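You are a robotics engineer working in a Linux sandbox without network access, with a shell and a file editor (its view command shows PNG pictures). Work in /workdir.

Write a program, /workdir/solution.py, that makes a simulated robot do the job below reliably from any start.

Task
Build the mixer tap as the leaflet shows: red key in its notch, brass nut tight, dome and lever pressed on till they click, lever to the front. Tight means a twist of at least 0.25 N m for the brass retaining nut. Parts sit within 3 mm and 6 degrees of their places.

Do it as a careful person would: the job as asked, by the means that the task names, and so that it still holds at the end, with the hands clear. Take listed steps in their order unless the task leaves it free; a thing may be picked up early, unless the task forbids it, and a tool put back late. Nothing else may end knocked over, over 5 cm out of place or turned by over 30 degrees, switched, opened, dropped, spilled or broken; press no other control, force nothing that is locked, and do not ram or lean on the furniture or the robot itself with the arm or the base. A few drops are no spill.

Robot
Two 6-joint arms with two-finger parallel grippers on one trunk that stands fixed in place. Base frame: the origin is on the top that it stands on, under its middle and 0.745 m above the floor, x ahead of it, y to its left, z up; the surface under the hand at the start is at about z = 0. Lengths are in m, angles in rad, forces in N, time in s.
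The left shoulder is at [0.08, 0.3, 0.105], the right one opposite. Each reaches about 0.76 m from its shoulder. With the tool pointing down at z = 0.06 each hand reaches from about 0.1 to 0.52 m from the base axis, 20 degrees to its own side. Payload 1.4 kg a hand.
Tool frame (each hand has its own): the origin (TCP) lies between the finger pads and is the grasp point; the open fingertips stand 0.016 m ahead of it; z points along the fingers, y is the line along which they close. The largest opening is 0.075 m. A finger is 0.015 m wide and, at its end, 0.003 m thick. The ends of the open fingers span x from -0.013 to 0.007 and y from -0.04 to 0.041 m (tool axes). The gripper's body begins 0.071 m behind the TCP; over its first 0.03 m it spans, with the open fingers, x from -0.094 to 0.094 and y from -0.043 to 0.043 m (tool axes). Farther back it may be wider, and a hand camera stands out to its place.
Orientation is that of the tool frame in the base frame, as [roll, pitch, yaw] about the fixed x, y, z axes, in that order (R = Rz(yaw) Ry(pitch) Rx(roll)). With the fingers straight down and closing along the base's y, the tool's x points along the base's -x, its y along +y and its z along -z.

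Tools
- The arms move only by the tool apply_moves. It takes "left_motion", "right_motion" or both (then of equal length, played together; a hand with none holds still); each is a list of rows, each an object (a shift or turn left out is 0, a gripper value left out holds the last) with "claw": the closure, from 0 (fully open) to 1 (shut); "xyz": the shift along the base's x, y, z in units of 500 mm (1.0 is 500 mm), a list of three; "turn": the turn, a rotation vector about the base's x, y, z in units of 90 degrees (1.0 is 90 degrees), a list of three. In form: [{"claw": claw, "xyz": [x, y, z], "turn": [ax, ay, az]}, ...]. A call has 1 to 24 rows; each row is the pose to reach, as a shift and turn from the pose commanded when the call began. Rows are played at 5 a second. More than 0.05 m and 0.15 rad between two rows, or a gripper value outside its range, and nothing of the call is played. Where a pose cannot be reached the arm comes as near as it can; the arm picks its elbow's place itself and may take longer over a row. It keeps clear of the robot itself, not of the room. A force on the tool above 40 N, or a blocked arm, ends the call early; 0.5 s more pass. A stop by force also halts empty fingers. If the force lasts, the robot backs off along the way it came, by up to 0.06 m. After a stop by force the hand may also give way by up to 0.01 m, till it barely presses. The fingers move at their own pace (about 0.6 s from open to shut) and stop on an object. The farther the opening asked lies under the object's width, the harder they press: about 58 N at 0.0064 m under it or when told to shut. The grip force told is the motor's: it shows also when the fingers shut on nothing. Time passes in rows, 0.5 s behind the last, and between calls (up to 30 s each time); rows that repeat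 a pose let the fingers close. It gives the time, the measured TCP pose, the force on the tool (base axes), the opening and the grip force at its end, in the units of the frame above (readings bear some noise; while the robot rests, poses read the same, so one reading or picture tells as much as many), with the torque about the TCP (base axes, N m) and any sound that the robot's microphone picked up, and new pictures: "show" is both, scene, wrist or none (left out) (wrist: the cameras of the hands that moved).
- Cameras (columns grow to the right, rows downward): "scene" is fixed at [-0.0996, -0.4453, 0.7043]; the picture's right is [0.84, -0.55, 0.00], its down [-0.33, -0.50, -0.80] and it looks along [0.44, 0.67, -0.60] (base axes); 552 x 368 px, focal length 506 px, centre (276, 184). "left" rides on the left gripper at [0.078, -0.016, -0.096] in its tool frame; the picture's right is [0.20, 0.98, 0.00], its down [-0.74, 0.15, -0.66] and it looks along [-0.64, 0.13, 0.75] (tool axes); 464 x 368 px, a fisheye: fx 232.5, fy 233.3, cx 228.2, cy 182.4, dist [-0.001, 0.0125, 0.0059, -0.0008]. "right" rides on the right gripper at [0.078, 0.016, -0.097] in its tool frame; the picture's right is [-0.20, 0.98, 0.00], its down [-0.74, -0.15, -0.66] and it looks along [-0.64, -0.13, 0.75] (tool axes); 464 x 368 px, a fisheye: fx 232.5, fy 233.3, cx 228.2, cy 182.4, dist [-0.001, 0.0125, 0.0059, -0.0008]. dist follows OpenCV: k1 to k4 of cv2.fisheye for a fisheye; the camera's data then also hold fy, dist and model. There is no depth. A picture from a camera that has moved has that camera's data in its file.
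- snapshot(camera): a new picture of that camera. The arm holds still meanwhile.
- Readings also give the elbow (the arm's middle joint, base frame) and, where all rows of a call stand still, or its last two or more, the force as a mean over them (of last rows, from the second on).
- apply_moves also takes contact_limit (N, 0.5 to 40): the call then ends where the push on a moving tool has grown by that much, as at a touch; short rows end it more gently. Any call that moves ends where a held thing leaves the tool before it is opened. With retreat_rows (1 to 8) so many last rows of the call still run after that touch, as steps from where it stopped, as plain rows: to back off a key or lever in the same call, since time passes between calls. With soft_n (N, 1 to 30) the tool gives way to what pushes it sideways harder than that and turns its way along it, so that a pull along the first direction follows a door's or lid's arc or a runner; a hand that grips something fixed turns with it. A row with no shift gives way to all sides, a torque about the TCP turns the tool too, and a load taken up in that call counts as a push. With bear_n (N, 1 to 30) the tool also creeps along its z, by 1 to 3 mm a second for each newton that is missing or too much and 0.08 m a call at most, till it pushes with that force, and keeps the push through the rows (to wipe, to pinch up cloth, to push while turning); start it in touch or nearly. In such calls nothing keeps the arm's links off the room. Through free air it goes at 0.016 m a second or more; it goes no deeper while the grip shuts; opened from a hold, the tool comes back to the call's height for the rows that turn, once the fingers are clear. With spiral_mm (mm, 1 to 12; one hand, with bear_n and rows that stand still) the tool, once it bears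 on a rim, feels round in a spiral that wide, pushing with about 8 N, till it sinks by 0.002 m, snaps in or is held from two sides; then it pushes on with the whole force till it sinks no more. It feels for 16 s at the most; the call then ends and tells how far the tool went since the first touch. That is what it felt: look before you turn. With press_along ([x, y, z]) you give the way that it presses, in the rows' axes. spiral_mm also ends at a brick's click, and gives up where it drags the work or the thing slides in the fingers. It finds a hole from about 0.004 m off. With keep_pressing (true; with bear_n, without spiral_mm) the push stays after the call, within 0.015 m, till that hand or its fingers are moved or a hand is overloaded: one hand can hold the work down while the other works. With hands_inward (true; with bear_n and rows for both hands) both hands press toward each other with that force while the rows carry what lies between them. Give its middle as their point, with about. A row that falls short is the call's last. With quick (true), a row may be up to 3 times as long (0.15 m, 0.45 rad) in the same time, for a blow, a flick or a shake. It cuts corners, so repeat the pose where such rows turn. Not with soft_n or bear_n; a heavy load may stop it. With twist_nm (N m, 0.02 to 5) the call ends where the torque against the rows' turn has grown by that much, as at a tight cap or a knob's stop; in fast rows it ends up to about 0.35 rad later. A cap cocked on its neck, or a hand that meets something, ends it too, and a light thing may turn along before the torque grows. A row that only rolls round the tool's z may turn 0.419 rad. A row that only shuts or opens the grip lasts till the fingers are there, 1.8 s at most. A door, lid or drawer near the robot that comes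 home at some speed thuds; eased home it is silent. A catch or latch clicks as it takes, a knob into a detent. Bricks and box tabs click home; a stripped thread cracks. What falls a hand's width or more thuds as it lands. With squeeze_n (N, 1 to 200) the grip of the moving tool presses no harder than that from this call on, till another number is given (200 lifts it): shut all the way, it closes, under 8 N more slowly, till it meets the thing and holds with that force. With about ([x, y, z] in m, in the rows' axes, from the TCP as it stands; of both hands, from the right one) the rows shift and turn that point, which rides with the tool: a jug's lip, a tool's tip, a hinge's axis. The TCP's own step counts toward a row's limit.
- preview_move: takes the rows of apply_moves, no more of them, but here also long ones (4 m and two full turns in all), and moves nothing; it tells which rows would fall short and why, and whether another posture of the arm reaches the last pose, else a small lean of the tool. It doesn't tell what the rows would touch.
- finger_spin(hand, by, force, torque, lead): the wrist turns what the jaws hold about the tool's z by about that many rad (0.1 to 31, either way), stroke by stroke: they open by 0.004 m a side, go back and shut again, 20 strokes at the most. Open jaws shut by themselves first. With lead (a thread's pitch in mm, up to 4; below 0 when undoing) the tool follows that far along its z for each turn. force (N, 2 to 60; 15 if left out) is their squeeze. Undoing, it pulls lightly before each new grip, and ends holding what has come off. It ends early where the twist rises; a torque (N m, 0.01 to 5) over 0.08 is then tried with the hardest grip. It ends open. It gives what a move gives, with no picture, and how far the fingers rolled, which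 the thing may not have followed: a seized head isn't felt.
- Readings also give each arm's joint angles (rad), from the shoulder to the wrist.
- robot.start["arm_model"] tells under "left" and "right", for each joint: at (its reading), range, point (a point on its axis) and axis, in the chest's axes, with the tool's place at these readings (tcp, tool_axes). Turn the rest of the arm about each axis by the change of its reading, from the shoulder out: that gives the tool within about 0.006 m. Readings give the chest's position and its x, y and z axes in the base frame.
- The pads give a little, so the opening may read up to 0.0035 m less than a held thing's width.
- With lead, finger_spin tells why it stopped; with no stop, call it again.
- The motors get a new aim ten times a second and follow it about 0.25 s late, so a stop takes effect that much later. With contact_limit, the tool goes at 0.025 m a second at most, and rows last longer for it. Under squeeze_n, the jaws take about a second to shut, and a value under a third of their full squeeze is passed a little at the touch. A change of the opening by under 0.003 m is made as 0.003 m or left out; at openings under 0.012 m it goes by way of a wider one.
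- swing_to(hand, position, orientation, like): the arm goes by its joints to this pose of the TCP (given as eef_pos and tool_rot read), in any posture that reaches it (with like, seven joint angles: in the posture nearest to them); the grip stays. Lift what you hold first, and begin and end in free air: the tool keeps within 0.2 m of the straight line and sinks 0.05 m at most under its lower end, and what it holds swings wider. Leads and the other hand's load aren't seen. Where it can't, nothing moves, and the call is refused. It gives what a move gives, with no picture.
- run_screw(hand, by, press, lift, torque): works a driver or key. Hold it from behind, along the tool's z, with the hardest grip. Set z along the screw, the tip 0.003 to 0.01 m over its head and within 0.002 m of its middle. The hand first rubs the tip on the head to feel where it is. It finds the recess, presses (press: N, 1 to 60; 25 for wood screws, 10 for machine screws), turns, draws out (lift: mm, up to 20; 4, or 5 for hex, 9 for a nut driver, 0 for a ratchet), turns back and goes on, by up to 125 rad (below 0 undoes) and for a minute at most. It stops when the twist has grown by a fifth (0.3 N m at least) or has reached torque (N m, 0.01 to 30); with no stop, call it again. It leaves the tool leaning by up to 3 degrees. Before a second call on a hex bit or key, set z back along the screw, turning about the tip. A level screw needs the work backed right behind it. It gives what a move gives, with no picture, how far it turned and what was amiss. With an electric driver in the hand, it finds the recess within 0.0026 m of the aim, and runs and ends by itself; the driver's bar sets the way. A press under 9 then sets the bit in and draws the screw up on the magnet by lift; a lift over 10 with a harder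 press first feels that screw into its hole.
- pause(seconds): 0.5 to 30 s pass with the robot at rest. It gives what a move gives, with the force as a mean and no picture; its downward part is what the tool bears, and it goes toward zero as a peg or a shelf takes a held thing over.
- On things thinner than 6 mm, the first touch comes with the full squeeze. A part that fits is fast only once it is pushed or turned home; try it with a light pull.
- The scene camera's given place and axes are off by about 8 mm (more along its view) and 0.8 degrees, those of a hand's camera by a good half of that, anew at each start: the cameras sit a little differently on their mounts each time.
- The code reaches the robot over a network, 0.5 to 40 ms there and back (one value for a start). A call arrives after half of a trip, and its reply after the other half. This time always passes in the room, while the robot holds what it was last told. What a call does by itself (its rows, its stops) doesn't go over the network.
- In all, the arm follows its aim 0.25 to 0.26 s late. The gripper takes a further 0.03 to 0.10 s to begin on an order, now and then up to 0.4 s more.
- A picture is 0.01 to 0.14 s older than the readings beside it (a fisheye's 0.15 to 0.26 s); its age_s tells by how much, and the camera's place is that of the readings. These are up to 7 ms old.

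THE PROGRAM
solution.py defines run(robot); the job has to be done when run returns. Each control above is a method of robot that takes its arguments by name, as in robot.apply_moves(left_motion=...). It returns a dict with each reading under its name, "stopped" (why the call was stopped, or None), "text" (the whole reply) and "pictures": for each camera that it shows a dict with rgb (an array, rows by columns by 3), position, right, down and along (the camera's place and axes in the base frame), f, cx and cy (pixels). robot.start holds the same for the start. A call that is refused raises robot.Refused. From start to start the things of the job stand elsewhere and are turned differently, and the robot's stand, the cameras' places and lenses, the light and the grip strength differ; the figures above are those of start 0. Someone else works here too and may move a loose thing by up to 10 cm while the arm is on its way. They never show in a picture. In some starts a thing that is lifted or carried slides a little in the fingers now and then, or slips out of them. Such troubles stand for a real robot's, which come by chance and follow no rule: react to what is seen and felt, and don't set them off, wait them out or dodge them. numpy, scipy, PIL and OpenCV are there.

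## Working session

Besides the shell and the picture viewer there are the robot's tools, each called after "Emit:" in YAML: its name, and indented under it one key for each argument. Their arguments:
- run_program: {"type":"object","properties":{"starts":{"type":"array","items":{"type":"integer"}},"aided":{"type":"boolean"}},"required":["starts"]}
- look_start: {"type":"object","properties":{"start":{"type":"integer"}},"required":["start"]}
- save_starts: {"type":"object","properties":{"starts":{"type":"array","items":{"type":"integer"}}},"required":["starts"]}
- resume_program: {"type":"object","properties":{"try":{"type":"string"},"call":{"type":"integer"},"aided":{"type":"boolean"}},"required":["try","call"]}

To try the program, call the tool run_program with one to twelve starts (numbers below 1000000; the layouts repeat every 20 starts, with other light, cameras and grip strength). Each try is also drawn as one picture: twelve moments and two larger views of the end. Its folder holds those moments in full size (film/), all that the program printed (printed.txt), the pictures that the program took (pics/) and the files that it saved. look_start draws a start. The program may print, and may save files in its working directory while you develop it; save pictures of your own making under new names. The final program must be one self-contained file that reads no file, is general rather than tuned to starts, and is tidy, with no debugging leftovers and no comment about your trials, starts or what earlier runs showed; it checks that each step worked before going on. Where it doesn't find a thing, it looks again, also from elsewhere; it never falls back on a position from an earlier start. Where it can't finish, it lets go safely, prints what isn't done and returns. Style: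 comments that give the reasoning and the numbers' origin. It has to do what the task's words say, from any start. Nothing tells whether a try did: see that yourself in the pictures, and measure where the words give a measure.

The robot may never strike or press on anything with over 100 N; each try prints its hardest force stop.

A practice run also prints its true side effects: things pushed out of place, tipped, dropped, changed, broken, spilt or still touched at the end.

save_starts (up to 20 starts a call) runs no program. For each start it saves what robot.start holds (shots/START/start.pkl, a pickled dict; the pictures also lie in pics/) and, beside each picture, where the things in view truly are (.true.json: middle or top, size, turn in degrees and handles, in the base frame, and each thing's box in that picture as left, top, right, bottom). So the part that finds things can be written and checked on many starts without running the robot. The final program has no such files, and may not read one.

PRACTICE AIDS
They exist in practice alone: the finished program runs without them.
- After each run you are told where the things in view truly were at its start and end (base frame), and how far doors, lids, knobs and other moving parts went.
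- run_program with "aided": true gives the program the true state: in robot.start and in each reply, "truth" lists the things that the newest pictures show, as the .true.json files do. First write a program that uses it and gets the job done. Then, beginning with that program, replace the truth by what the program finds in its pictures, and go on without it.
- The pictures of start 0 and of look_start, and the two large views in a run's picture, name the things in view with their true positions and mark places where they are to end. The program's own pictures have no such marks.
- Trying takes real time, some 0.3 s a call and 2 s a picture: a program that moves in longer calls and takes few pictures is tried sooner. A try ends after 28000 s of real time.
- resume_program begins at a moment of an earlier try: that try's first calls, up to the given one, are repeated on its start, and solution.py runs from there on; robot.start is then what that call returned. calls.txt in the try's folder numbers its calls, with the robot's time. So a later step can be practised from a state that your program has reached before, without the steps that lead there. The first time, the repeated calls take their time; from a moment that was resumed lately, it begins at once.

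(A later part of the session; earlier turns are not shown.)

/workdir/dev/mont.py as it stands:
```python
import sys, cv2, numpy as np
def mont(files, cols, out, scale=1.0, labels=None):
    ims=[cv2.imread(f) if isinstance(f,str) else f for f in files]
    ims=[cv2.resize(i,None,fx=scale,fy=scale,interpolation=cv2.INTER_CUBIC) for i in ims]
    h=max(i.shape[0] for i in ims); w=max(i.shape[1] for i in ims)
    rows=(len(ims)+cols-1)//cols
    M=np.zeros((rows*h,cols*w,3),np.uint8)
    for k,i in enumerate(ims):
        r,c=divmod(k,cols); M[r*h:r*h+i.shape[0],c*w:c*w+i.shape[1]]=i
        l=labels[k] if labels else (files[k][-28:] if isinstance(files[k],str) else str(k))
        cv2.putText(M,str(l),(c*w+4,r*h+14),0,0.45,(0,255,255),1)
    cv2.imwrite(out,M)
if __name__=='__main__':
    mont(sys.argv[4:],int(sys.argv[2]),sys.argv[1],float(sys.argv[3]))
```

```bash
cd /workdir; cat src/00_head.py src/20_view.py src/30_parts.py
```

```text
"""Build the mixer tap as its leaflet shows: spout, cartridge, nut, dome, lever.

The arms read their own pose degrees off and the fits have about a millimetre
of play. So the program first measures the arms' errors from the hands'
pictures, and then steers by models of the parts that it lays on the edges in
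those pictures. Each step is checked by sight, feel or sound. After a setback
the hands draw back, everything is found anew and the step is tried again.

Units are m, rad and N, except where a comment says mm.
"""


# ---------------------------------------------------------------- pictures

class View:
    """A picture with the best known pose of its camera (axes: right, down, along)."""

    def __init__(self, picture):
        self.rgb = np.asarray(picture["rgb"])
        self.focal = np.array([picture["f"], picture.get("fy", picture["f"])])
        self.centre = np.array([picture["cx"], picture["cy"]])
        self.bend = np.r_[picture["dist"][::-1], 1] if picture.get("model") == "fisheye" else None
        u, _, v = np.linalg.svd(np.column_stack([picture[k] for k in ("right", "down", "along")]))
        self.pose = pose_of(picture["position"], u @ v)
        self.hand = self.reading = self.opening = self.tool = None

        # Brightness and two colour differences, doubled: brass and bare board
        # often differ in colour alone.
        red, green, blue = np.moveaxis(cv2.GaussianBlur(self.rgb.astype(np.float32), (0, 0), 0.6), -1, 0)
        grey = (red + green + blue) / 3
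        self.tones = np.dstack([grey, red - green, (red + green) / 2 - blue])
        self.in_frame = np.ones(grey.shape, np.uint8)
        if self.bend is not None:
            rows, columns = np.indices(grey.shape)
            self.in_frame[np.hypot(columns - self.centre[0], rows - self.centre[1]) > self.focal[0] * 1.02] = 0
        self.clear = self.in_frame

    @property
    def eye(self):
        return self.pose[:3, 3]

    def project(self, points):
        local = (np.asarray(points, float) - self.eye) @ self.pose[:3, :3]
        if self.bend is None:
            return self.centre + self.focal * local[..., :2] / np.maximum(local[..., 2:], 1e-6)
        across = length(local[..., :2]) + 1e-12
        angle = np.minimum(np.arctan2(across, local[..., 2]), 1.7)
        return self.centre + self.focal * local[..., :2] * (angle * np.polyval(self.bend, angle ** 2) / across)[..., None]

    def own_rays(self, pixels):
        """Unit rays through pixels, in the camera's axes."""
        flat = (np.asarray(pixels, float) - self.centre) / self.focal
        if self.bend is None:
            return unit(np.concatenate([flat, np.ones_like(flat[..., :1])], -1))
        seen = angle = length(flat)[..., None] + 1e-12
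        for _ in range(5):
            angle = seen / np.polyval(self.bend, angle ** 2)
        return np.concatenate([flat * np.sin(angle) / seen, np.cos(angle)], -1)

    def rays(self, pixels):
        return self.own_rays(pixels) @ self.pose[:3, :3].T

    def on_level(self, pixels, height):
        """Where the rays through pixels meet the level plane at this height."""
        rays = self.rays(pixels)
        return self.eye + rays * (height - self.eye[2]) / np.minimum(rays[..., 2:], -1e-3)

    def shows(self, pixels, mask=None):
        return sample(self.clear if mask is None else mask, pixels, cv2.INTER_NEAREST) > 0


def sample(image, pixels, how=cv2.INTER_LINEAR):
    """The image's values at an array of pixels; zero outside it."""
    flat = np.asarray(pixels, np.float32).reshape(-1, 2)
    count = len(flat)
    # cv2.remap wants a map with sides under 32768.
    grid = np.zeros((count // 1024 + 1, 1024, 2), np.float32)
    grid.reshape(-1, 2)[:count] = flat
    values = cv2.remap(image, grid, None, how)
    return values.reshape((-1,) + image.shape[2:])[:count].reshape(np.shape(pixels)[:-1] + image.shape[2:])


# ---------------------------------------------------------------- shapes
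# Every solid gives its contours as seen from an eye (points and directions)
# and tells how far points lie from it.

class Lathe:
    """A solid of revolution about z, from a closed anticlockwise profile.

    The profile's corners are (radius, height) in mm; those with a third
    entry are sharp and show as rings.
    """

    CELL, MARGIN = 0.25, 20

    def __init__(self, profile, pose=None):
        self.pose = np.eye(4) if pose is None else pose
        corners = np.array([corner[:2] for corner in profile], float)
        sharp = [len(corner) > 2 for corner in profile]
        self.rings = corners[sharp] * MM
        sides = np.roll(corners, -1, 0) - corners
        normals = unit(np.column_stack([sides[:, 1], -sides[:, 0]]))
        smooth = unit(normals + np.roll(normals, 1, 0))
        self.walls = []
        for k, side in enumerate(sides):
            following = (k + 1) % len(sides)
            first = normals[k] if sharp[k] else smooth[k]
            last = normals[k] if sharp[following] else smooth[following]
            if max(first[0], last[0]) > 0.05:
                part = np.linspace(0, 1, int(length(side) / 1.5) + 2)[:, None]
                self.walls.append(((corners[k] + part * side) * MM, unit(first + part * (last - first))))
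        self.low = corners[:, 1].min() - self.MARGIN
        cells = np.round((corners - [0, self.low]) / self.CELL).astype(np.int32)
        section = np.zeros(cells.max(0)[::-1] + int(self.MARGIN / self.CELL), np.uint8)
        cv2.fillPoly(section, [cells], 1)
        self.field = (cv2.distanceTransform(1 - section, cv2.DIST_L2, 5)
                      - cv2.distanceTransform(section, cv2.DIST_L2, 5)) * self.CELL * MM

    def contours(self, eye, spacing):
        points, directions = [np.zeros((0, 3))], [np.zeros((0, 3))]
        for radius, height in self.rings:
            angle = np.linspace(0, 2 * np.pi, max(8, int(2 * np.pi * radius / spacing)), endpoint=False)
            points.append(np.column_stack([radius * np.cos(angle), radius * np.sin(angle), np.full_like(angle, height)]))
            directions.append(np.column_stack([-np.sin(angle), np.cos(angle), 0 * angle]))
        away, bearing = np.hypot(eye[0], eye[1]) + 1e-9, np.arctan2(eye[1], eye[0])
        for places, normals in self.walls:
            # The outline is where the surface's normal is square to the line
            # of sight. Solve for the angle on a fine profile, then thin it out.
            fine = np.linspace(0, len(places) - 1, 12 * len(places))
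            r, h, nr, nh = (np.interp(fine, np.arange(len(places)), v) for v in (*places.T, *normals.T))
            cosine = (nr * r + nh * (h - eye[2])) / (np.maximum(nr, 1e-6) * away)
            r, h, nr, nh, cosine = (v[np.abs(cosine) <= 1] for v in (r, h, nr, nh, cosine))
            for hand in (-1, 1) if len(r) > 1 else ():
                angle = bearing + hand * np.arccos(cosine)
                point = np.column_stack([r * np.cos(angle), r * np.sin(angle), h])
                normal = np.column_stack([nr * np.cos(angle), nr * np.sin(angle), nh])
                direction = unit(np.cross(normal, point - eye))
                run = np.r_[0, np.cumsum(np.abs((np.diff(point, axis=0) * direction[1:]).sum(1)))]
                keep = np.unique(np.searchsorted(run, np.arange(spacing / 2, run[-1], spacing)))
                points.append(point[keep])
                directions.append(direction[keep])
        return np.vstack(points), np.vstack(directions)

    def distance(self, points):
        cells = np.stack([np.hypot(points[..., 0], points[..., 1]) / MM, points[..., 2] / MM - self.low], -1) / self.CELL
        within = np.clip(cells, 0, np.array(self.field.shape[::-1]) - 1)
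        return sample(self.field, within, cv2.INTER_NEAREST) + length(cells - within) * self.CELL * MM


class Block:
    """A box between two corners (mm); its edges stop short of rounded corners."""

    def __init__(self, low, high, pose=None, rounded=0.0):
        self.pose = np.eye(4) if pose is None else pose
        self.low, self.high, self.rounded = np.array(low) * MM, np.array(high) * MM, rounded * MM

    def contours(self, eye, spacing):
        points, directions = [], []
        for axis in range(2 if self.rounded else 3):
            first, last = self.low[axis] + self.rounded, self.high[axis] - self.rounded
            count = max(1, int(round((last - first) / spacing)))
            for sides in itertools.product((self.low, self.high), repeat=2):
                edge = np.empty((count, 3))
                edge[:, axis] = first + (np.arange(count) + 0.5) * (last - first) / count
                for side, other in zip(sides, ((axis + 1) % 3, (axis + 2) % 3)):
                    edge[:, other] = side[other]
                points.append(edge)
                directions.append(np.tile(np.eye(3)[axis], (count, 1)))
        return np.vstack(points), np.vstack(directions)

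    def distance(self, points):
        beyond = np.maximum(self.low - points, points - self.high)
        return length(np.maximum(beyond, 0)) + np.minimum(beyond.max(-1), 0)


def rod(start, end, radius):
    """A round bar between two points (mm) whose ends do not show."""
    start, end = np.array(start, float), np.array(end, float)
    along = unit(end - start)
    size = length(end - start)
    axes = np.column_stack([[1, 0, 0], np.cross(along, [1, 0, 0]), along])
    bar = Lathe([(0, 0), (radius, 0, 1), (radius, size, 1), (0, size)], pose_of(start * MM, axes))
    bar.rings = []
    return bar


def placed(shape, pose):
    """The same solids, moved to a pose."""
    solids = [copy.copy(solid) for solid in shape]
    for solid in solids:
        solid.pose = pose @ solid.pose
    return solids


def distance_to(shape, points):
    """How far points (in the shape's axes) lie from its solids; negative inside."""
    return np.min([solid.distance(carry(inverse(solid.pose), points)) for solid in shape], 0)


def seen_contours(shape, eye, spacing, hiding=()):
    """The contours of a list of solids that an eye can see, in the shape's axes.

    hiding lists other shapes, with their poses in these axes.
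    """
    points, directions = [], []
    for solid in shape:
        own, along = solid.contours(carry(inverse(solid.pose), eye), spacing)
        points.append(carry(solid.pose, own))
        directions.append(along @ solid.pose[:3, :3].T)
    points, directions = np.vstack(points), np.vstack(directions)
    # Step toward the eye: finely near by, where the walls are thin.
    steps = np.r_[np.arange(1, 60, 1.2), np.arange(60, 200, 4)] * MM
    sight = points[:, None] + unit(eye - points)[:, None] * np.minimum(steps, length(eye - points)[:, None])[..., None]
    hidden = distance_to(shape, sight).min(1) < -0.6 * MM
    for other, pose in hiding:
        hidden |= distance_to(other, carry(inverse(pose), sight)).min(1) < -0.6 * MM
    return points[~hidden], directions[~hidden]


# ---------------------------------------------------------------- fitting contours to edges

STEP_PX = 0.5


def across_contours(view, points, directions, place, mask=None):
    """The contour points that the view shows, their pixels, and the normals there."""
    pixels = view.project(place(points))
    along = view.project(place(points + directions * 1e-4)) - pixels
    keep = view.shows(pixels, mask) & (length(along) > 0.005)
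    return points[keep], pixels[keep], unit(along[keep])[:, ::-1] * [1, -1]


def edge_peaks(view, pixels, normals, reach, mask=None):
    """Edges across a contour: their offsets (px) and their strengths (0 to 1)."""
    offsets = np.arange(-reach - 1.5, reach + 1.51, STEP_PX)
    line = pixels[:, None] + normals[:, None] * offsets[:, None]
    along = np.column_stack([-normals[:, 1], normals[:, 0]])[:, None]
    strips = np.array([sample(view.tones, line + k * along) for k in (-2, -1, 0, 1, 2)])
    tones = strips.mean(0)
    across = length(tones[:, 2:] - tones[:, :-2])
    # An edge that runs the contour's way changes across it, not along it.
    lengthwise = length(strips[3:].mean(0) - strips[:2].mean(0))[:, 1:-1] / 3
    slope = np.maximum(across - 0.7 * lengthwise, 0) / (tones[:, 1:-1, 0] + 25)
    before, here, after = slope[:, :-2], slope[:, 1:-1], slope[:, 2:]
    peak = (here > before) & (here >= after) & view.shows(line[:, 2:-2], mask)
    fine = np.clip(0.5 * (before - after) / np.minimum(before - 2 * here + after, -1e-9), -0.5, 0.5)
    # Grain gives slopes of about 0.01, so 0.035 counts as half an edge.
    return offsets[2:-2] + fine * STEP_PX, peak * here ** 2 / (here ** 2 + 0.035 ** 2)


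def match_edges(offsets, strengths, slopes, centre, spread, rng, tolerance=0.6):
    """The parameters that lay contour points on edges, and how well each then lies.

    A point moves by slopes @ x pixels. The parameters are scaled so that their
    prior is a unit normal about centre; they are searched within spread of 0.
    """
    order = np.argsort(-strengths, 1)[:, :max(4, offsets.shape[1] // 7)]
    grid = np.arange(offsets.min() - 2, offsets.max() + 2, STEP_PX)
    offsets, strengths = np.take_along_axis(offsets, order, 1), np.take_along_axis(strengths, order, 1)
    rows = np.arange(len(slopes))
    x, scatter = np.zeros(len(centre)), np.eye(len(centre)) * spread ** 2
    widest = np.percentile(length(slopes), 75) * spread
    # Random search, narrowing as the edges are blurred less.
    for blur in np.geomspace(max(widest / 3, 0.8), 0.8, 6) if widest > 0.8 else ():
        table = (strengths[:, None] * np.exp(-0.5 * ((grid[:, None] - offsets[:, None]) / blur) ** 2)).max(2)
        trials = np.vstack([x, rng.multivariate_normal(x, scatter, 250 * len(x))])
        cells = np.clip(np.rint((trials @ slopes.T - grid[0]) / STEP_PX), 0, len(grid) - 1).astype(int)
        score = table[rows, cells].sum(1) - ((trials - centre) ** 2).sum(1)
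        best = trials[np.argsort(-score)[:10 * len(x)]]
        x, scatter = best[0], np.atleast_2d(np.cov(best.T)) * 1.5 + np.eye(len(x)) * 1e-4
    # Then least squares on the nearest edges. Neighbouring points share their
    # errors, so each counts as if it were good to only 1.5 px.
    for blur in np.geomspace(1.0, tolerance, 8):
        support = strengths * np.exp(-0.5 * ((offsets - (slopes @ x)[:, None]) / blur) ** 2)
        nearest = support.argmax(1)
        weighted = slopes.T * support[rows, nearest] / 1.5 ** 2
        x = np.linalg.solve(weighted @ slopes + np.eye(len(x)), weighted @ offsets[rows, nearest] + centre)
    return x, support[rows, nearest]


def fit_contours(views, contours, place, size, start=None, rounds=3, spread=1.0, whole_frame=False):
    """Fit size parameters (each with a unit normal prior) to the edges in views.

    contours(view, x) gives the points and directions to be matched, and
    place(view, x, points) puts such points into the base frame. Returns the
    parameters and the support (0 to 1) of each point, view by view.
    """
    rng = np.random.default_rng(0)
    x = np.zeros(size) if start is None else np.array(start, float)
    for _ in range(rounds):
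        seen = []
        for view in views:
            points, pixels, normals = across_contours(view, *contours(view, x), lambda p: place(view, x, p),
                                                      view.in_frame if whole_frame else None)
            slopes = np.column_stack([((view.project(place(view, x + 1e-3 * e, points)) - pixels) * normals).sum(1)
                                      for e in np.eye(size)]) / 1e-3
            seen.append((pixels, normals, slopes))
        slopes = np.vstack([entry[2] for entry in seen])
        if len(slopes) < 10:
            return x, [np.zeros(0) for _ in views]
        reach = np.ceil(np.clip(2.5 * spread * np.percentile(length(slopes), 90), 3, 40))
        peaks = [edge_peaks(view, pixels, normals, reach, view.in_frame if whole_frame else None)
                 for view, (pixels, normals, _) in zip(views, seen)]
        step, support = match_edges(*(np.vstack(part) for part in zip(*peaks)), slopes, -x, spread, rng)
        x = x + step
        spread *= 0.3
    return x, np.split(support, np.cumsum([len(entry[0]) for entry in seen])[:-1])


def support_of(fit):
    return fit[1]


def fit_shape(views, shape, guess, doubt, hiding=(), rider=None, pivot=np.eye(4), spacing_px=2.5):
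    """The pose of a shape near a guess, and the share of its contours that show.

    doubt gives how far off the guess may be: three shifts and three turns of
    the pivot (a pose in the shape's axes), zero for what is known. If the
    shape rides on something, rider(view) gives that thing's pose and the
    guess is relative to it.
    """
    basis = np.diag(doubt)[:, np.flatnonzero(doubt)]
    before, after = guess @ pivot, inverse(pivot)

    def pose_in(view, x):
        return (np.eye(4) if rider is None else rider(view)) @ before @ twist(basis @ x) @ after

    def contours(view, x):
        back = inverse(pose_in(view, x))
        eye = carry(back, view.eye)
        return seen_contours(shape, eye, spacing_px * length(eye) / view.focal[0],
                             [(other, back @ pose) for other, pose in hiding])

    x, support = fit_contours(views, contours, lambda view, x, points: carry(pose_in(view, x), points),
                              basis.shape[1])
    support = np.concatenate(support)
    return before @ twist(basis @ x) @ after, support.sum() / max(len(support), 30)


# ---------------------------------------------------------------- the parts
# Sizes in mm, measured in close pictures. A part's origin is the middle of its
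# underside and its front (tube, key, blade) points along -y. The tap's origin
# is the middle of the brass body's upper rim, its notch toward -y.

BOARD_Z = 9 * MM
RIM_Z = 144 * MM
SLAB = [Block((-125, -130.3, -133), (125, 39.7, -105), rounded=12)]
BODY = [Lathe([(0, -105), (28.4, -105, 1), (28.4, -102), (26.5, -100), (26.5, -77, 1), (20.8, -77, 1), (20.8, -15, 1),
               (20.7, -0.4, 1), (18, -0.4, 1), (18, -35, 1), (0, -35)])]


GAPE = 19 * MM      # by so much the jaws are wider than a thing on their way to it


class Part:
    """A loose part: its shape, where the pads take it and how it goes onto the tap.

    width       across the place where the pads take it
    tip         height of the fingertips on it
    entry       height of its underside over the rim where it first can meet the tap
    snug        the same where it is past every edge that it could hang on
    caught      the same below which it only has to be pressed or screwed on
    seat        the same where it is home
    push        the most force (N) that it is pressed with
    waist       a round place (pose, with z along it, and width) to take it by when it has fallen over
    bulk        balls (x, y, z, radius) that cover it
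    limb        the solids that stick out of it and that the fingers must miss
    crown       opening and height at which fingertips can press on it from above
    stances     its poses on level ground, the usual one first
    """

    def __init__(self, name, core, width, tip, entry, snug, caught, seat, push, waist, bulk, limb=(), crown=None, stances=(shift(),)):
        self.name, self.core, self.limb, self.shape = name, core, list(limb), core + list(limb)
        self.push, self.stances = push, np.array(stances)
        self.width, self.tip, self.entry, self.snug, self.caught, self.seat = np.array([width, tip, entry, snug, caught, seat]) * MM
        self.waist, self.waist_width = waist[0], waist[1] * MM
        self.gape = self.width + GAPE
        self.bulk = np.array(bulk) * MM
        self.crown = None if crown is None else np.array(crown) * MM
        self.keyed = len(self.shape) > 1

    def skin(self):
        """Points spread evenly over its surface."""
        centres, radii = self.bulk[:, :3], self.bulk[:, 3:]
        points = np.random.default_rng(0).uniform((centres - radii).min(0), (centres + radii).max(0), (30000, 3))
        points = points[np.abs(distance_to(self.shape, points)) < 0.7 * MM]
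        chosen = [0]
        for _ in range(90):
            chosen.append(length(points[:, None] - points[chosen]).min(1).argmax())
        return points[chosen]

    @property
    def middle(self):
        return pose_of((self.skin.min(0) + self.skin.max(0)) / 2 * [0, bool(self.limb), 1])

    def tumbled_doubt(self, slide, tilt):
        """Doubts about its middle when it may lie any way: a limb's far end is no less sure than the rest."""
        swing = min(tilt, slide / length(self.skin - self.middle[:3, 3]).max())
        return [slide] * 3 + ([swing, tilt, swing] if self.limb else [tilt, tilt, 0])


SPOUT = Part("spout", [Lathe([(21.45, 0, 1), (25.6, 0, 1), (25.6, 59.5, 1), (21.45, 59.5, 1)])],
             width=51, tip=14, entry=0, snug=-66, caught=-69, seat=-74.5, push=10,
             waist=(shift(0, -65 * MM, 44.7 * MM) @ turn(0, 67.5 * DEG), 19),
             bulk=[(0, 0, 18, 29), (0, 0, 40, 29), (0, -178, 58, 13), (0, -172, 79, 13)]
             + [(0, -y, 16 + 0.42 * y, 12) for y in range(40, 160, 16)],
             limb=[rod((0, -27, 29), (0, -155, 82), 9), rod((0, -178, 80), (0, -178, 52), 9)],
             # Its tube tips it over onto the outlet, unless it stands on its rests.
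             stances=[shift(0, 16 * MM, 7 * MM) @ turn(0, 16 * DEG), shift()])
# Taken by the flats of its stem, so that the jaws themselves set the key's direction.
CARTRIDGE = Part("cartridge", [Block((-4, -4.9, 49), (4, 4.9, 66.4)), Block((-2.8, -20.5, 22.3), (2.8, -17, 32.8)),
                               Lathe([(0, 0), (17.1, 0, 1), (17.6, 10.4, 1), (17.6, 34, 1), (11.3, 34, 1), (11.3, 49.2, 1), (0, 49.2)])],
                 width=9, tip=52, entry=0, snug=-8, caught=-24.5, seat=-35, push=26, crown=(0, 66.4),
                 waist=(shift(z=13 * MM), 35), bulk=[(0, 0, 17, 23), (0, 0, 50, 17)])
NUT = Part("nut", [Lathe([(21.3, 0, 1), (23.7, 0, 1), (23.7, 13.2, 1), (11.8, 13.2, 1), (11.8, 10.2, 1), (21.3, 10.2)])],
           width=48, tip=2.5, entry=22, snug=-0.5, caught=-1, seat=-10, push=6, waist=(shift(z=3 * MM), 48),
           bulk=[(x, y, 8, 13) for x in (-10, 10) for y in (-10, 10)])
DOME = Part("dome", [Lathe([(24.8, 0, 1), (27.6, 0, 1), (27.6, 15), (27.2, 18.5), (25.7, 22), (22.4, 25), (18, 26.8),
                            (12.5, 27.9, 1), (12.5, 19.7, 1), (24.8, 17)])],
            width=55, tip=3, entry=14, snug=-5, caught=-3, seat=-15, push=25, crown=(32, 26.5), waist=(shift(z=8 * MM), 55),
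            bulk=[(x, y, 15, 17) for x in (-10, 10) for y in (-10, 10)])
# Chrome walls mirror the board and hardly show; the two dots and the blade's flat top do.
BLADE = shift(0, -20 * MM, 21.6 * MM) @ turn(0, -0.073)
LEVER = Part("lever", [Lathe([(0, 0), (20.3, 0, 1), (20.3, 18), (19.5, 23), (14, 24.9), (7, 25.7), (0, 26)])]
             + [Lathe([(0, 25), (2.45, 25), (2.45, 26, 1), (0, 26)], shift(x * MM)) for x in (-5.15, 5.15)],
             width=40, tip=4, entry=32, snug=24, caught=26, seat=18, push=25, crown=(12, 26), waist=(shift(z=9 * MM), 40),
             bulk=[(0, 0, 16, 21)] + [(0, -y, 20 + 0.075 * y, 11) for y in range(30, 100, 13)],
             limb=[Block((-7.3, -80.3, -2.3), (7.3, 4.2, 2.3), BLADE), Block((-8.5, -81.5, -0.5), (8.5, 6, 0.5), BLADE)])
PARTS = [SPOUT, CARTRIDGE, NUT, DOME, LEVER]

# The kit board (origin: the middle of its top, x ahead) with its rests, and the
# leaflet that leans back just behind it.
BOARD = [Block((-155, -420, -9), (155, 420, 0))]
MAT = [Block((-115, -135, 0), (75, 135, 2))]
RESTS = [Lathe([(0, 0), (19.5, 0, 1), (19.5, 15, 1), (0, 15)], shift(60 * MM, 250 * MM)),
         Block((-76, 230, 0), (-64, 270, 55)), Block((-96, -230, 0), (-84, -190, 20))]
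LEAFLET = [Block((0, -600, -50), (300, 600, 340), shift(162 * MM) @ turn(1, 25 * DEG))]
# The table, the camera's pole and the arms' own feet. Table and board count as 4 mm
# lower than they are, for fingertips may come that much nearer to them than to other things.
ROOM = [Block((-500, -900, -100), (900, 900, -4)), Block((-100, -50, 0), (50, 50, 700))] \
    + [Lathe([(0, 0), (70, 0), (70, 150), (0, 150)], shift(0.06, y)) for y in (-0.3, 0.3)]
KIT = placed(BOARD, shift(z=-4 * MM)) + RESTS
```

```bash
cd /workdir; ls; ls tries 2>/dev/null | tail -30; cat tr.sh; cat dev/lib.py; cat dev/rec.py; cat dev/d0.py
```

```text
__pycache__
build.sh
dev
pics
runs
shots
solution.py
src
start0
tr.sh
viz
#!/bin/bash
# tr.sh RUN_startS [from] [to] : compact trace
awk -v a=${2:-0} -v b=${3:-99999} '$1>=a && $1<=b' runs/$1/trace.txt | cut -c1-150 | awk '{k=$2; if((k=="lower"||k=="press"||k=="stroke")&&k==p){n++; last=$0; next} if(n>0){print last}; n=0; if(k!="STATE")print; p=k}'
import glob,pickle,json,sys,time
sys.path.insert(0,'/workdir/dev')
from mont import mont
for _f in sorted(glob.glob('/workdir/src/*.py')): exec(compile(open(_f).read(),_f,'exec'))
np.set_printoptions(precision=4,suppress=True,linewidth=170)
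def L(run):
    return pickle.load(open(glob.glob('/workdir/runs/%03d*/log.pkl'%run)[0] if isinstance(run,int) else '/workdir/runs/%s/log.pkl'%run,'rb'))
def state(log,i):
    while 'left_eef_pos' not in log[i][2]: i-=1
    return log[i][2]
def read_pose(r,h): return pose_of(r[h+'_eef_pos'],Rotation.from_euler('xyz',r[h+'_tool_rot']).as_matrix())
def V(log,i,cam=None):
    d=log[i][2]['pictures']; cam=cam or list(d)[0]; v=View(d[cam])
    if cam!='scene':
        s=state(log,i); v.hand=cam; v.reading=read_pose(s,cam); v.tool=v.reading; v.opening=s[cam+'_gripper_width']; v.mount=inverse(v.reading)@v.pose
    return v
def gam(im,g=0.7): return (255*(im/255.)**g).astype(np.uint8)
def draw(v,pts=(),centre=None,half=None,out=400,g=0.7,rot=None):
    """pts: list of Nx3 base-frame arrays; upright crop about centre (+-half m) or the whole picture"""
    cols=[(0,255,0),(0,0,255),(255,128,0),(0,255,255),(255,0,255)]
    if centre is None:
        s=out/368; im=cv2.resize(gam(v.rgb[...,::-1],g),None,fx=s,fy=s,interpolation=cv2.INTER_CUBIC); f=lambda P:(v.project(P)+.5)*s-.5
    else:
        T=np.array(centre,float); a=unit(T-v.eye); r=unit(np.cross(a,UP)); d=np.cross(a,r); res=2*half/out; D=length(T-v.eye)
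        x,y=np.meshgrid((np.arange(out)-out/2)*res,(np.arange(out)-out/2)*res)
        im=gam(sample(v.rgb,v.project(T+x[...,None]*r+y[...,None]*d),cv2.INTER_CUBIC)[...,::-1],g).copy()
        f=lambda P:np.c_[(P-v.eye)@r,(P-v.eye)@d]/((P-v.eye)@a)[:,None]*D/res+out/2
    for k,P in enumerate(pts):
        if len(P):
            for u in f(np.asarray(P)):
                if np.abs(u).max()<5000: cv2.circle(im,(int(u[0]*16),int(u[1]*16)),12,cols[k%5],-1,cv2.LINE_AA,4)
    if centre is None and v.hand and rot is not False: im=cv2.rotate(im,cv2.ROTATE_180)
    return im
def outline(v,shape,pose,px=4,hiding=()):
    back=inverse(pose); e=carry(back,v.eye)
    return carry(pose,seen_contours(shape,e,px*length(e)/v.focal[0],[(o,back@p) for o,p in hiding])[0])
def start(s): return [('start',{},pickle.load(open('/workdir/shots/%d/start.pkl'%s,'rb')))]
def HV(log,i,hands,cam=None):
    v=V(log,i,cam); v.hand=hands[v.hand]; v.hand.place(v); v.i=i; return v
def calib(log,idx,st=None):
    hands={h:Hand(h,st or log[0][2]) for h in('left','right')}
    views=[HV(log,i,hands,h) for i in idx for h in (log[i][2].get('pictures') or {}) if h!='scene']
    q=[hd.find_mount([v for v in views if v.hand is hd][:6]) for hd in hands.values()]
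    return hands,views,q,calibrate(list(hands.values()),views)
NAMES={'granite offcut with the tap body':'tap','swivel spout':'spout','tap cartridge':'cartridge','brass retaining nut':'nut','chrome dome':'dome','tap lever':'lever','tap kit board':'board','mixer tap leaflet':'leaflet'}
def true_poses(things):
    o={}
    for t in things:
        n=NAMES.get(t['name']); c=np.array(t['centre']); Y=turn(2,t['yaw']*DEG)
        if n=='tap': o[n]=shift(c[0],c[1],t['foot_top_z'][1])@Y@shift(y=0.0453)
        elif n=='spout': o[n]=shift(*c)@Y@turn(0,t['tilt']*DEG)@shift(0,0.081,-0.0455)
        elif n=='board': o[n]=shift(c[0],c[1],0.009)@Y@turn(2,np.pi/2)
        elif n=='leaflet': o[n]=shift(c[0],c[1],0)@Y
        elif n: o[n]=shift(*c)@Y@shift(0,{'lever':.0405,'cartridge':.0015}.get(n,0),-{'lever':.0158,'cartridge':.0337,'nut':.007,'dome':.0142}[n])
    return o
def S(s):
    log=pickle.load(open(glob.glob('/workdir/runs/00[789]_start%d/log.pkl'%s)[0],'rb'))
    T={}
    for l in log: T.update(true_poses(l[2].get('truth',[])))
    return log,T
def SC(s,fresh=False):
    """calibrated survey of start s (cached poses)"""
    import os
    log,T=S(s); idx=[i for i,l in enumerate(log) if l[2].get('pictures')]; f='/workdir/dev/cache/s%d.pkl'%s
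    if fresh or not os.path.exists(f):
        hands,views,q,n=calib(log,idx); os.makedirs('/workdir/dev/cache',exist_ok=True)
        pickle.dump(({k:h.__dict__ for k,h in hands.items()},[v.pose for v in views],q,n),open(f,'wb'))
    hd,poses,q,n=pickle.load(open(f,'rb'))
    hands={k:Hand(k,log[0][2]) for k in hd}
    for k in hd: hands[k].__dict__.update(hd[k])
    views=[HV(log,i,hands,h) for i in idx for h in log[i][2]['pictures'] if h!='scene']
    for v,p in zip(views,poses): v.pose=p; v.tool=p@inverse(v.hand.mount)
    return hands,views,T,(q,n)
def ST(f):
    d=pickle.load(open('/workdir/runs/'+f,'rb')); hands={}
    for hd in d['hands']:
        h=Hand.__new__(Hand); h.failures=[]; h.__dict__.update(hd); hands[h.side]=h
    return hands,d
def mm(g): return (np.asarray(g)*np.repeat([1000,57.3],3)[:len(g)]).round(1)
def pics(log): return [i for i,l in enumerate(log) if l[2].get('pictures')]

BY={p.name:p for p in PARTS}
def bench_of(T):
    b=Bench(); b.board=T['board']; b.tap=T['tap']; b.loose={P:T[P.name] for P in PARTS}; return b
def HB(s):
    log,T=S(s); hd=pickle.load(open('/workdir/dev/cache/s%d.pkl'%s,'rb'))[0]
    hands=[Hand(k,log[0][2]) for k in('left','right')]
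    for h in hands: h.__dict__.update(hd[h.side])
    return hands,bench_of(T)
def R(run):
    """log, hands and the latest state of a run"""
    log=L(run); fs=sorted(glob.glob('/workdir/runs/%s/state*.pkl'%run),key=lambda f:int(f.split('state')[-1][:-4]))
    return log,ST(fs[0].split('runs/')[1])[0]
def TT(log,i):
    T={}
    for l in log[:i+1]: T.update(true_poses(l[2].get('truth',[])))
    return T
def RS(run):
    """calibrated first survey of a full run (cached)"""
    import os
    log=L(run); idx=pics(log)[:13]; f='/workdir/dev/cache/%s.pkl'%run
    if not os.path.exists(f):
        hands={h:Hand(h,log[0][2]) for h in('left','right')}
        views=[HV(log,i,hands,h) for i in idx for h in log[i][2]['pictures'] if h!='scene']
        q=[hd.find_mount([v for v in views if v.hand is hd]) for hd in hands.values()]; n=calibrate(list(hands.values()),views)
        pickle.dump(({k:h.__dict__ for k,h in hands.items()},[v.pose for v in views],q,n),open(f,'wb'))
    hd,poses,q,n=pickle.load(open(f,'rb'))
    hands={k:Hand(k,log[0][2]) for k in hd}
    for k in hd: hands[k].__dict__.update(hd[k])
    views=[HV(log,i,hands,h) for i in idx for h in log[i][2]['pictures'] if h!='scene']
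    for v,p in zip(views,poses): v.pose=p; v.tool=p@inverse(v.hand.mount)
    return hands,views,TT(log,idx[-1]),(q,n)
def SS_(s): return SC(int(s)) if str(s).isdigit() else RS(s)
Hand.failures=()


import pickle, time, traceback
class Rec:
    def __init__(s, robot):
        s.r = robot; s.start = robot.start; s.Refused = robot.Refused; s.log = [('start', {}, robot.start)]
    def __getattr__(s, name):
        f = getattr(s.r, name)
        def g(**kw):
            r = f(**kw); s.log.append((name, kw, r))
            t = r.get('text', '')
            if (r.get('stopped') and 'torque' not in r['stopped']) or 'out of reach' in t or r.get('heard'):
                line='%d !! %s %s %s' % (BASE+len(s.log) - 1, (r.get('stopped') or '')[:90], r.get('heard') or '', [l[-70:] for l in t.split('\n') if 'out of reach' in l] or '')
                open('trace.txt','a').write(line+'\n')
            return r
        return g
    def save(s): pickle.dump(s.log, open('log.pkl', 'wb'))
np.set_printoptions(precision=4, suppress=True, linewidth=170)
_inner = globals().get('run')
def run(robot):
    global REC
    rec = REC = Rec(robot); t0=time.time()
    try: (globals().get('dev') or _inner)(rec)
    except Setback as e: print('SETBACK',e)
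    except Exception: print(traceback.format_exc(limit=-3)[-900:])
    finally: rec.save(); print('real %.0f s'%(time.time()-t0))
NAMES={'granite offcut with the tap body':'tap','swivel spout':'spout','tap cartridge':'cartridge','brass retaining nut':'nut','chrome dome':'dome','tap lever':'lever','tap kit board':'board','mixer tap leaflet':'leaflet'}
def true_poses(things):
    o={}
    for t in things:
        n=NAMES.get(t['name']); c=np.array(t['centre']); Y=turn(2,t['yaw']*DEG)
        if n=='tap': o[n]=shift(c[0],c[1],t['foot_top_z'][1])@Y@shift(y=0.0453)
        elif n=='spout': o[n]=shift(*c)@Y@turn(0,t['tilt']*DEG)@shift(0,0.081,-0.0455)
        elif n=='board': o[n]=shift(c[0],c[1],0.009)@Y@turn(2,np.pi/2)
        elif n=='leaflet': o[n]=shift(c[0],c[1],0)@Y
        elif n: o[n]=shift(*c)@Y@shift(0,{'lever':.0405,'cartridge':.0015}.get(n,0),-{'lever':.0158,'cartridge':.0337,'nut':.007,'dome':.0142}[n])
    return o
BY={p.name:p for p in PARTS}
def truth(robot):
    T={}
    for l in robot.log: T.update(true_poses(l[2].get('truth',[])))
    return T
def mm(g): return (np.asarray(g)*np.repeat([1000,57.3],3)[:len(g)]).round(1)
def tr(name):
    for l in REC.log[::-1]:
        for t in l[2].get('truth',[]):
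            if NAMES.get(t['name'])==name: return (t['centre'],t['yaw'],t['tilt'],t['foot_top_z'][0])
def fmt(a):
    if isinstance(a,np.ndarray): return ' '.join('%g'%v for v in (mm(a) if a.shape==(6,) else a.round(2))).join('[]')
    return '%.2f'%a if isinstance(a,float) else str(a)
CUR=[None]; OUT=[]
def trace(tag,*a):
    if tag=='plan': CUR[0]=a[0]
    if tag=='setback' and not isinstance(a[0],Setback): print(traceback.format_exc(limit=-3)[-700:])
    line='%d %s %s'%(BASE+len(REC.log)-1,tag,' '.join(fmt(x) for x in a))
    if tag.split()[0] in('lower','dab','press','held','stroke','twist','on','aim') and CUR[0] and tr(CUR[0]): line+=' T'+str(tr(CUR[0]))
    if tag.split()[0] in('find','see') and tag.split()[1] in BY and tr(tag.split()[1]): line+=' T'+str(tr(tag.split()[1]))
    open('trace.txt','a').write(line+'\n')
BASE=0
def mark(tag,job,*more):
    """state for resuming"""
    import os
    n=BASE+len(REC.log)-1; g=job.grip; b=job.bench
    more=[m.name if isinstance(m,Part) else m for m in more]
    if b.first_views and not os.path.exists('first.pkl'):
        pickle.dump(([dict(v.__dict__,hand=v.hand.side,tones=None) for v in b.first_views],[([p.name for p in PARTS if p.shape is s][0],v) for s,v in b.first_places]),open('first.pkl','wb'))
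    pickle.dump(dict(hands=[h.__dict__ for h in job.rig.hands],lead=job.rig.lead,snaps=job.rig.snaps,board=b.board,tap=b.tap,loose={p.name:v for p,v in b.loose.items()},fitted={p.name:v for p,v in b.fitted.items()},
       grip=g and (g.hand.side,g.part.name,g.held,g.by_waist),origin=g and g.origin,dropped=[p.name for p in b.dropped],lost=[p.name for p in b.lost],done=[p.name for p in job.done],turned=job.turned,more=more,tag=tag),open('state%d.pkl'%n,'wb'))
    open('trace.txt','a').write('%d STATE %s\n'%(n,tag))
def restore(job,d,run):
    import os
    rig=job.rig; b=job.bench=Bench(); b.board=d['board']; b.tap=d['tap']; b.loose={BY[k]:v for k,v in d['loose'].items()}; b.fitted={BY[k]:v for k,v in d['fitted'].items()}
    job.done=[BY[k] for k in d['done']]; job.turned=d['turned']; job.stuck=None; b.lost={BY[k] for k in d.get('lost',[])}; b.dropped={BY[k] for k in d.get('dropped',[])}
    g=d['grip']; job.grip=g and Grip(rig,rig.hands[g[0]=='right'],BY[g[1]],*g[2:])
    if g: job.grip.origin=d.get('origin')
    f='/workdir/runs/%s/first.pkl'%run
    if os.path.exists(f):
        vs,ps=pickle.load(open(f,'rb')); b.first_places=[(BY[k].shape,v) for k,v in ps]
        for x in vs:
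            v=View.__new__(View); v.__dict__.update(x); v.hand=rig.hands[x['hand']=='right']; b.first_views.append(v)
def load_state(robot,run,n):
    global BASE; BASE=n
    d=pickle.load(open('/workdir/runs/%s/state%d.pkl'%(run,n),'rb'))
    job=Job.__new__(Job); rig=job.rig=Rig.__new__(Rig); rig.robot=robot; rig.reply=robot.start; rig.rng=np.random.default_rng(0); rig.hands=[]; rig.lead=d['lead']; rig.snaps=d.get("snaps",max(len(d["done"])-3,0)); job.retrying=False
    for hd in d['hands']:
        h=Hand.__new__(Hand); h.failures=[]; h.__dict__.update(hd); rig.hands.append(h)
    restore(job,d,run); CUR[0]=d['grip'] and d['grip'][1]
    return job,d['more']
```

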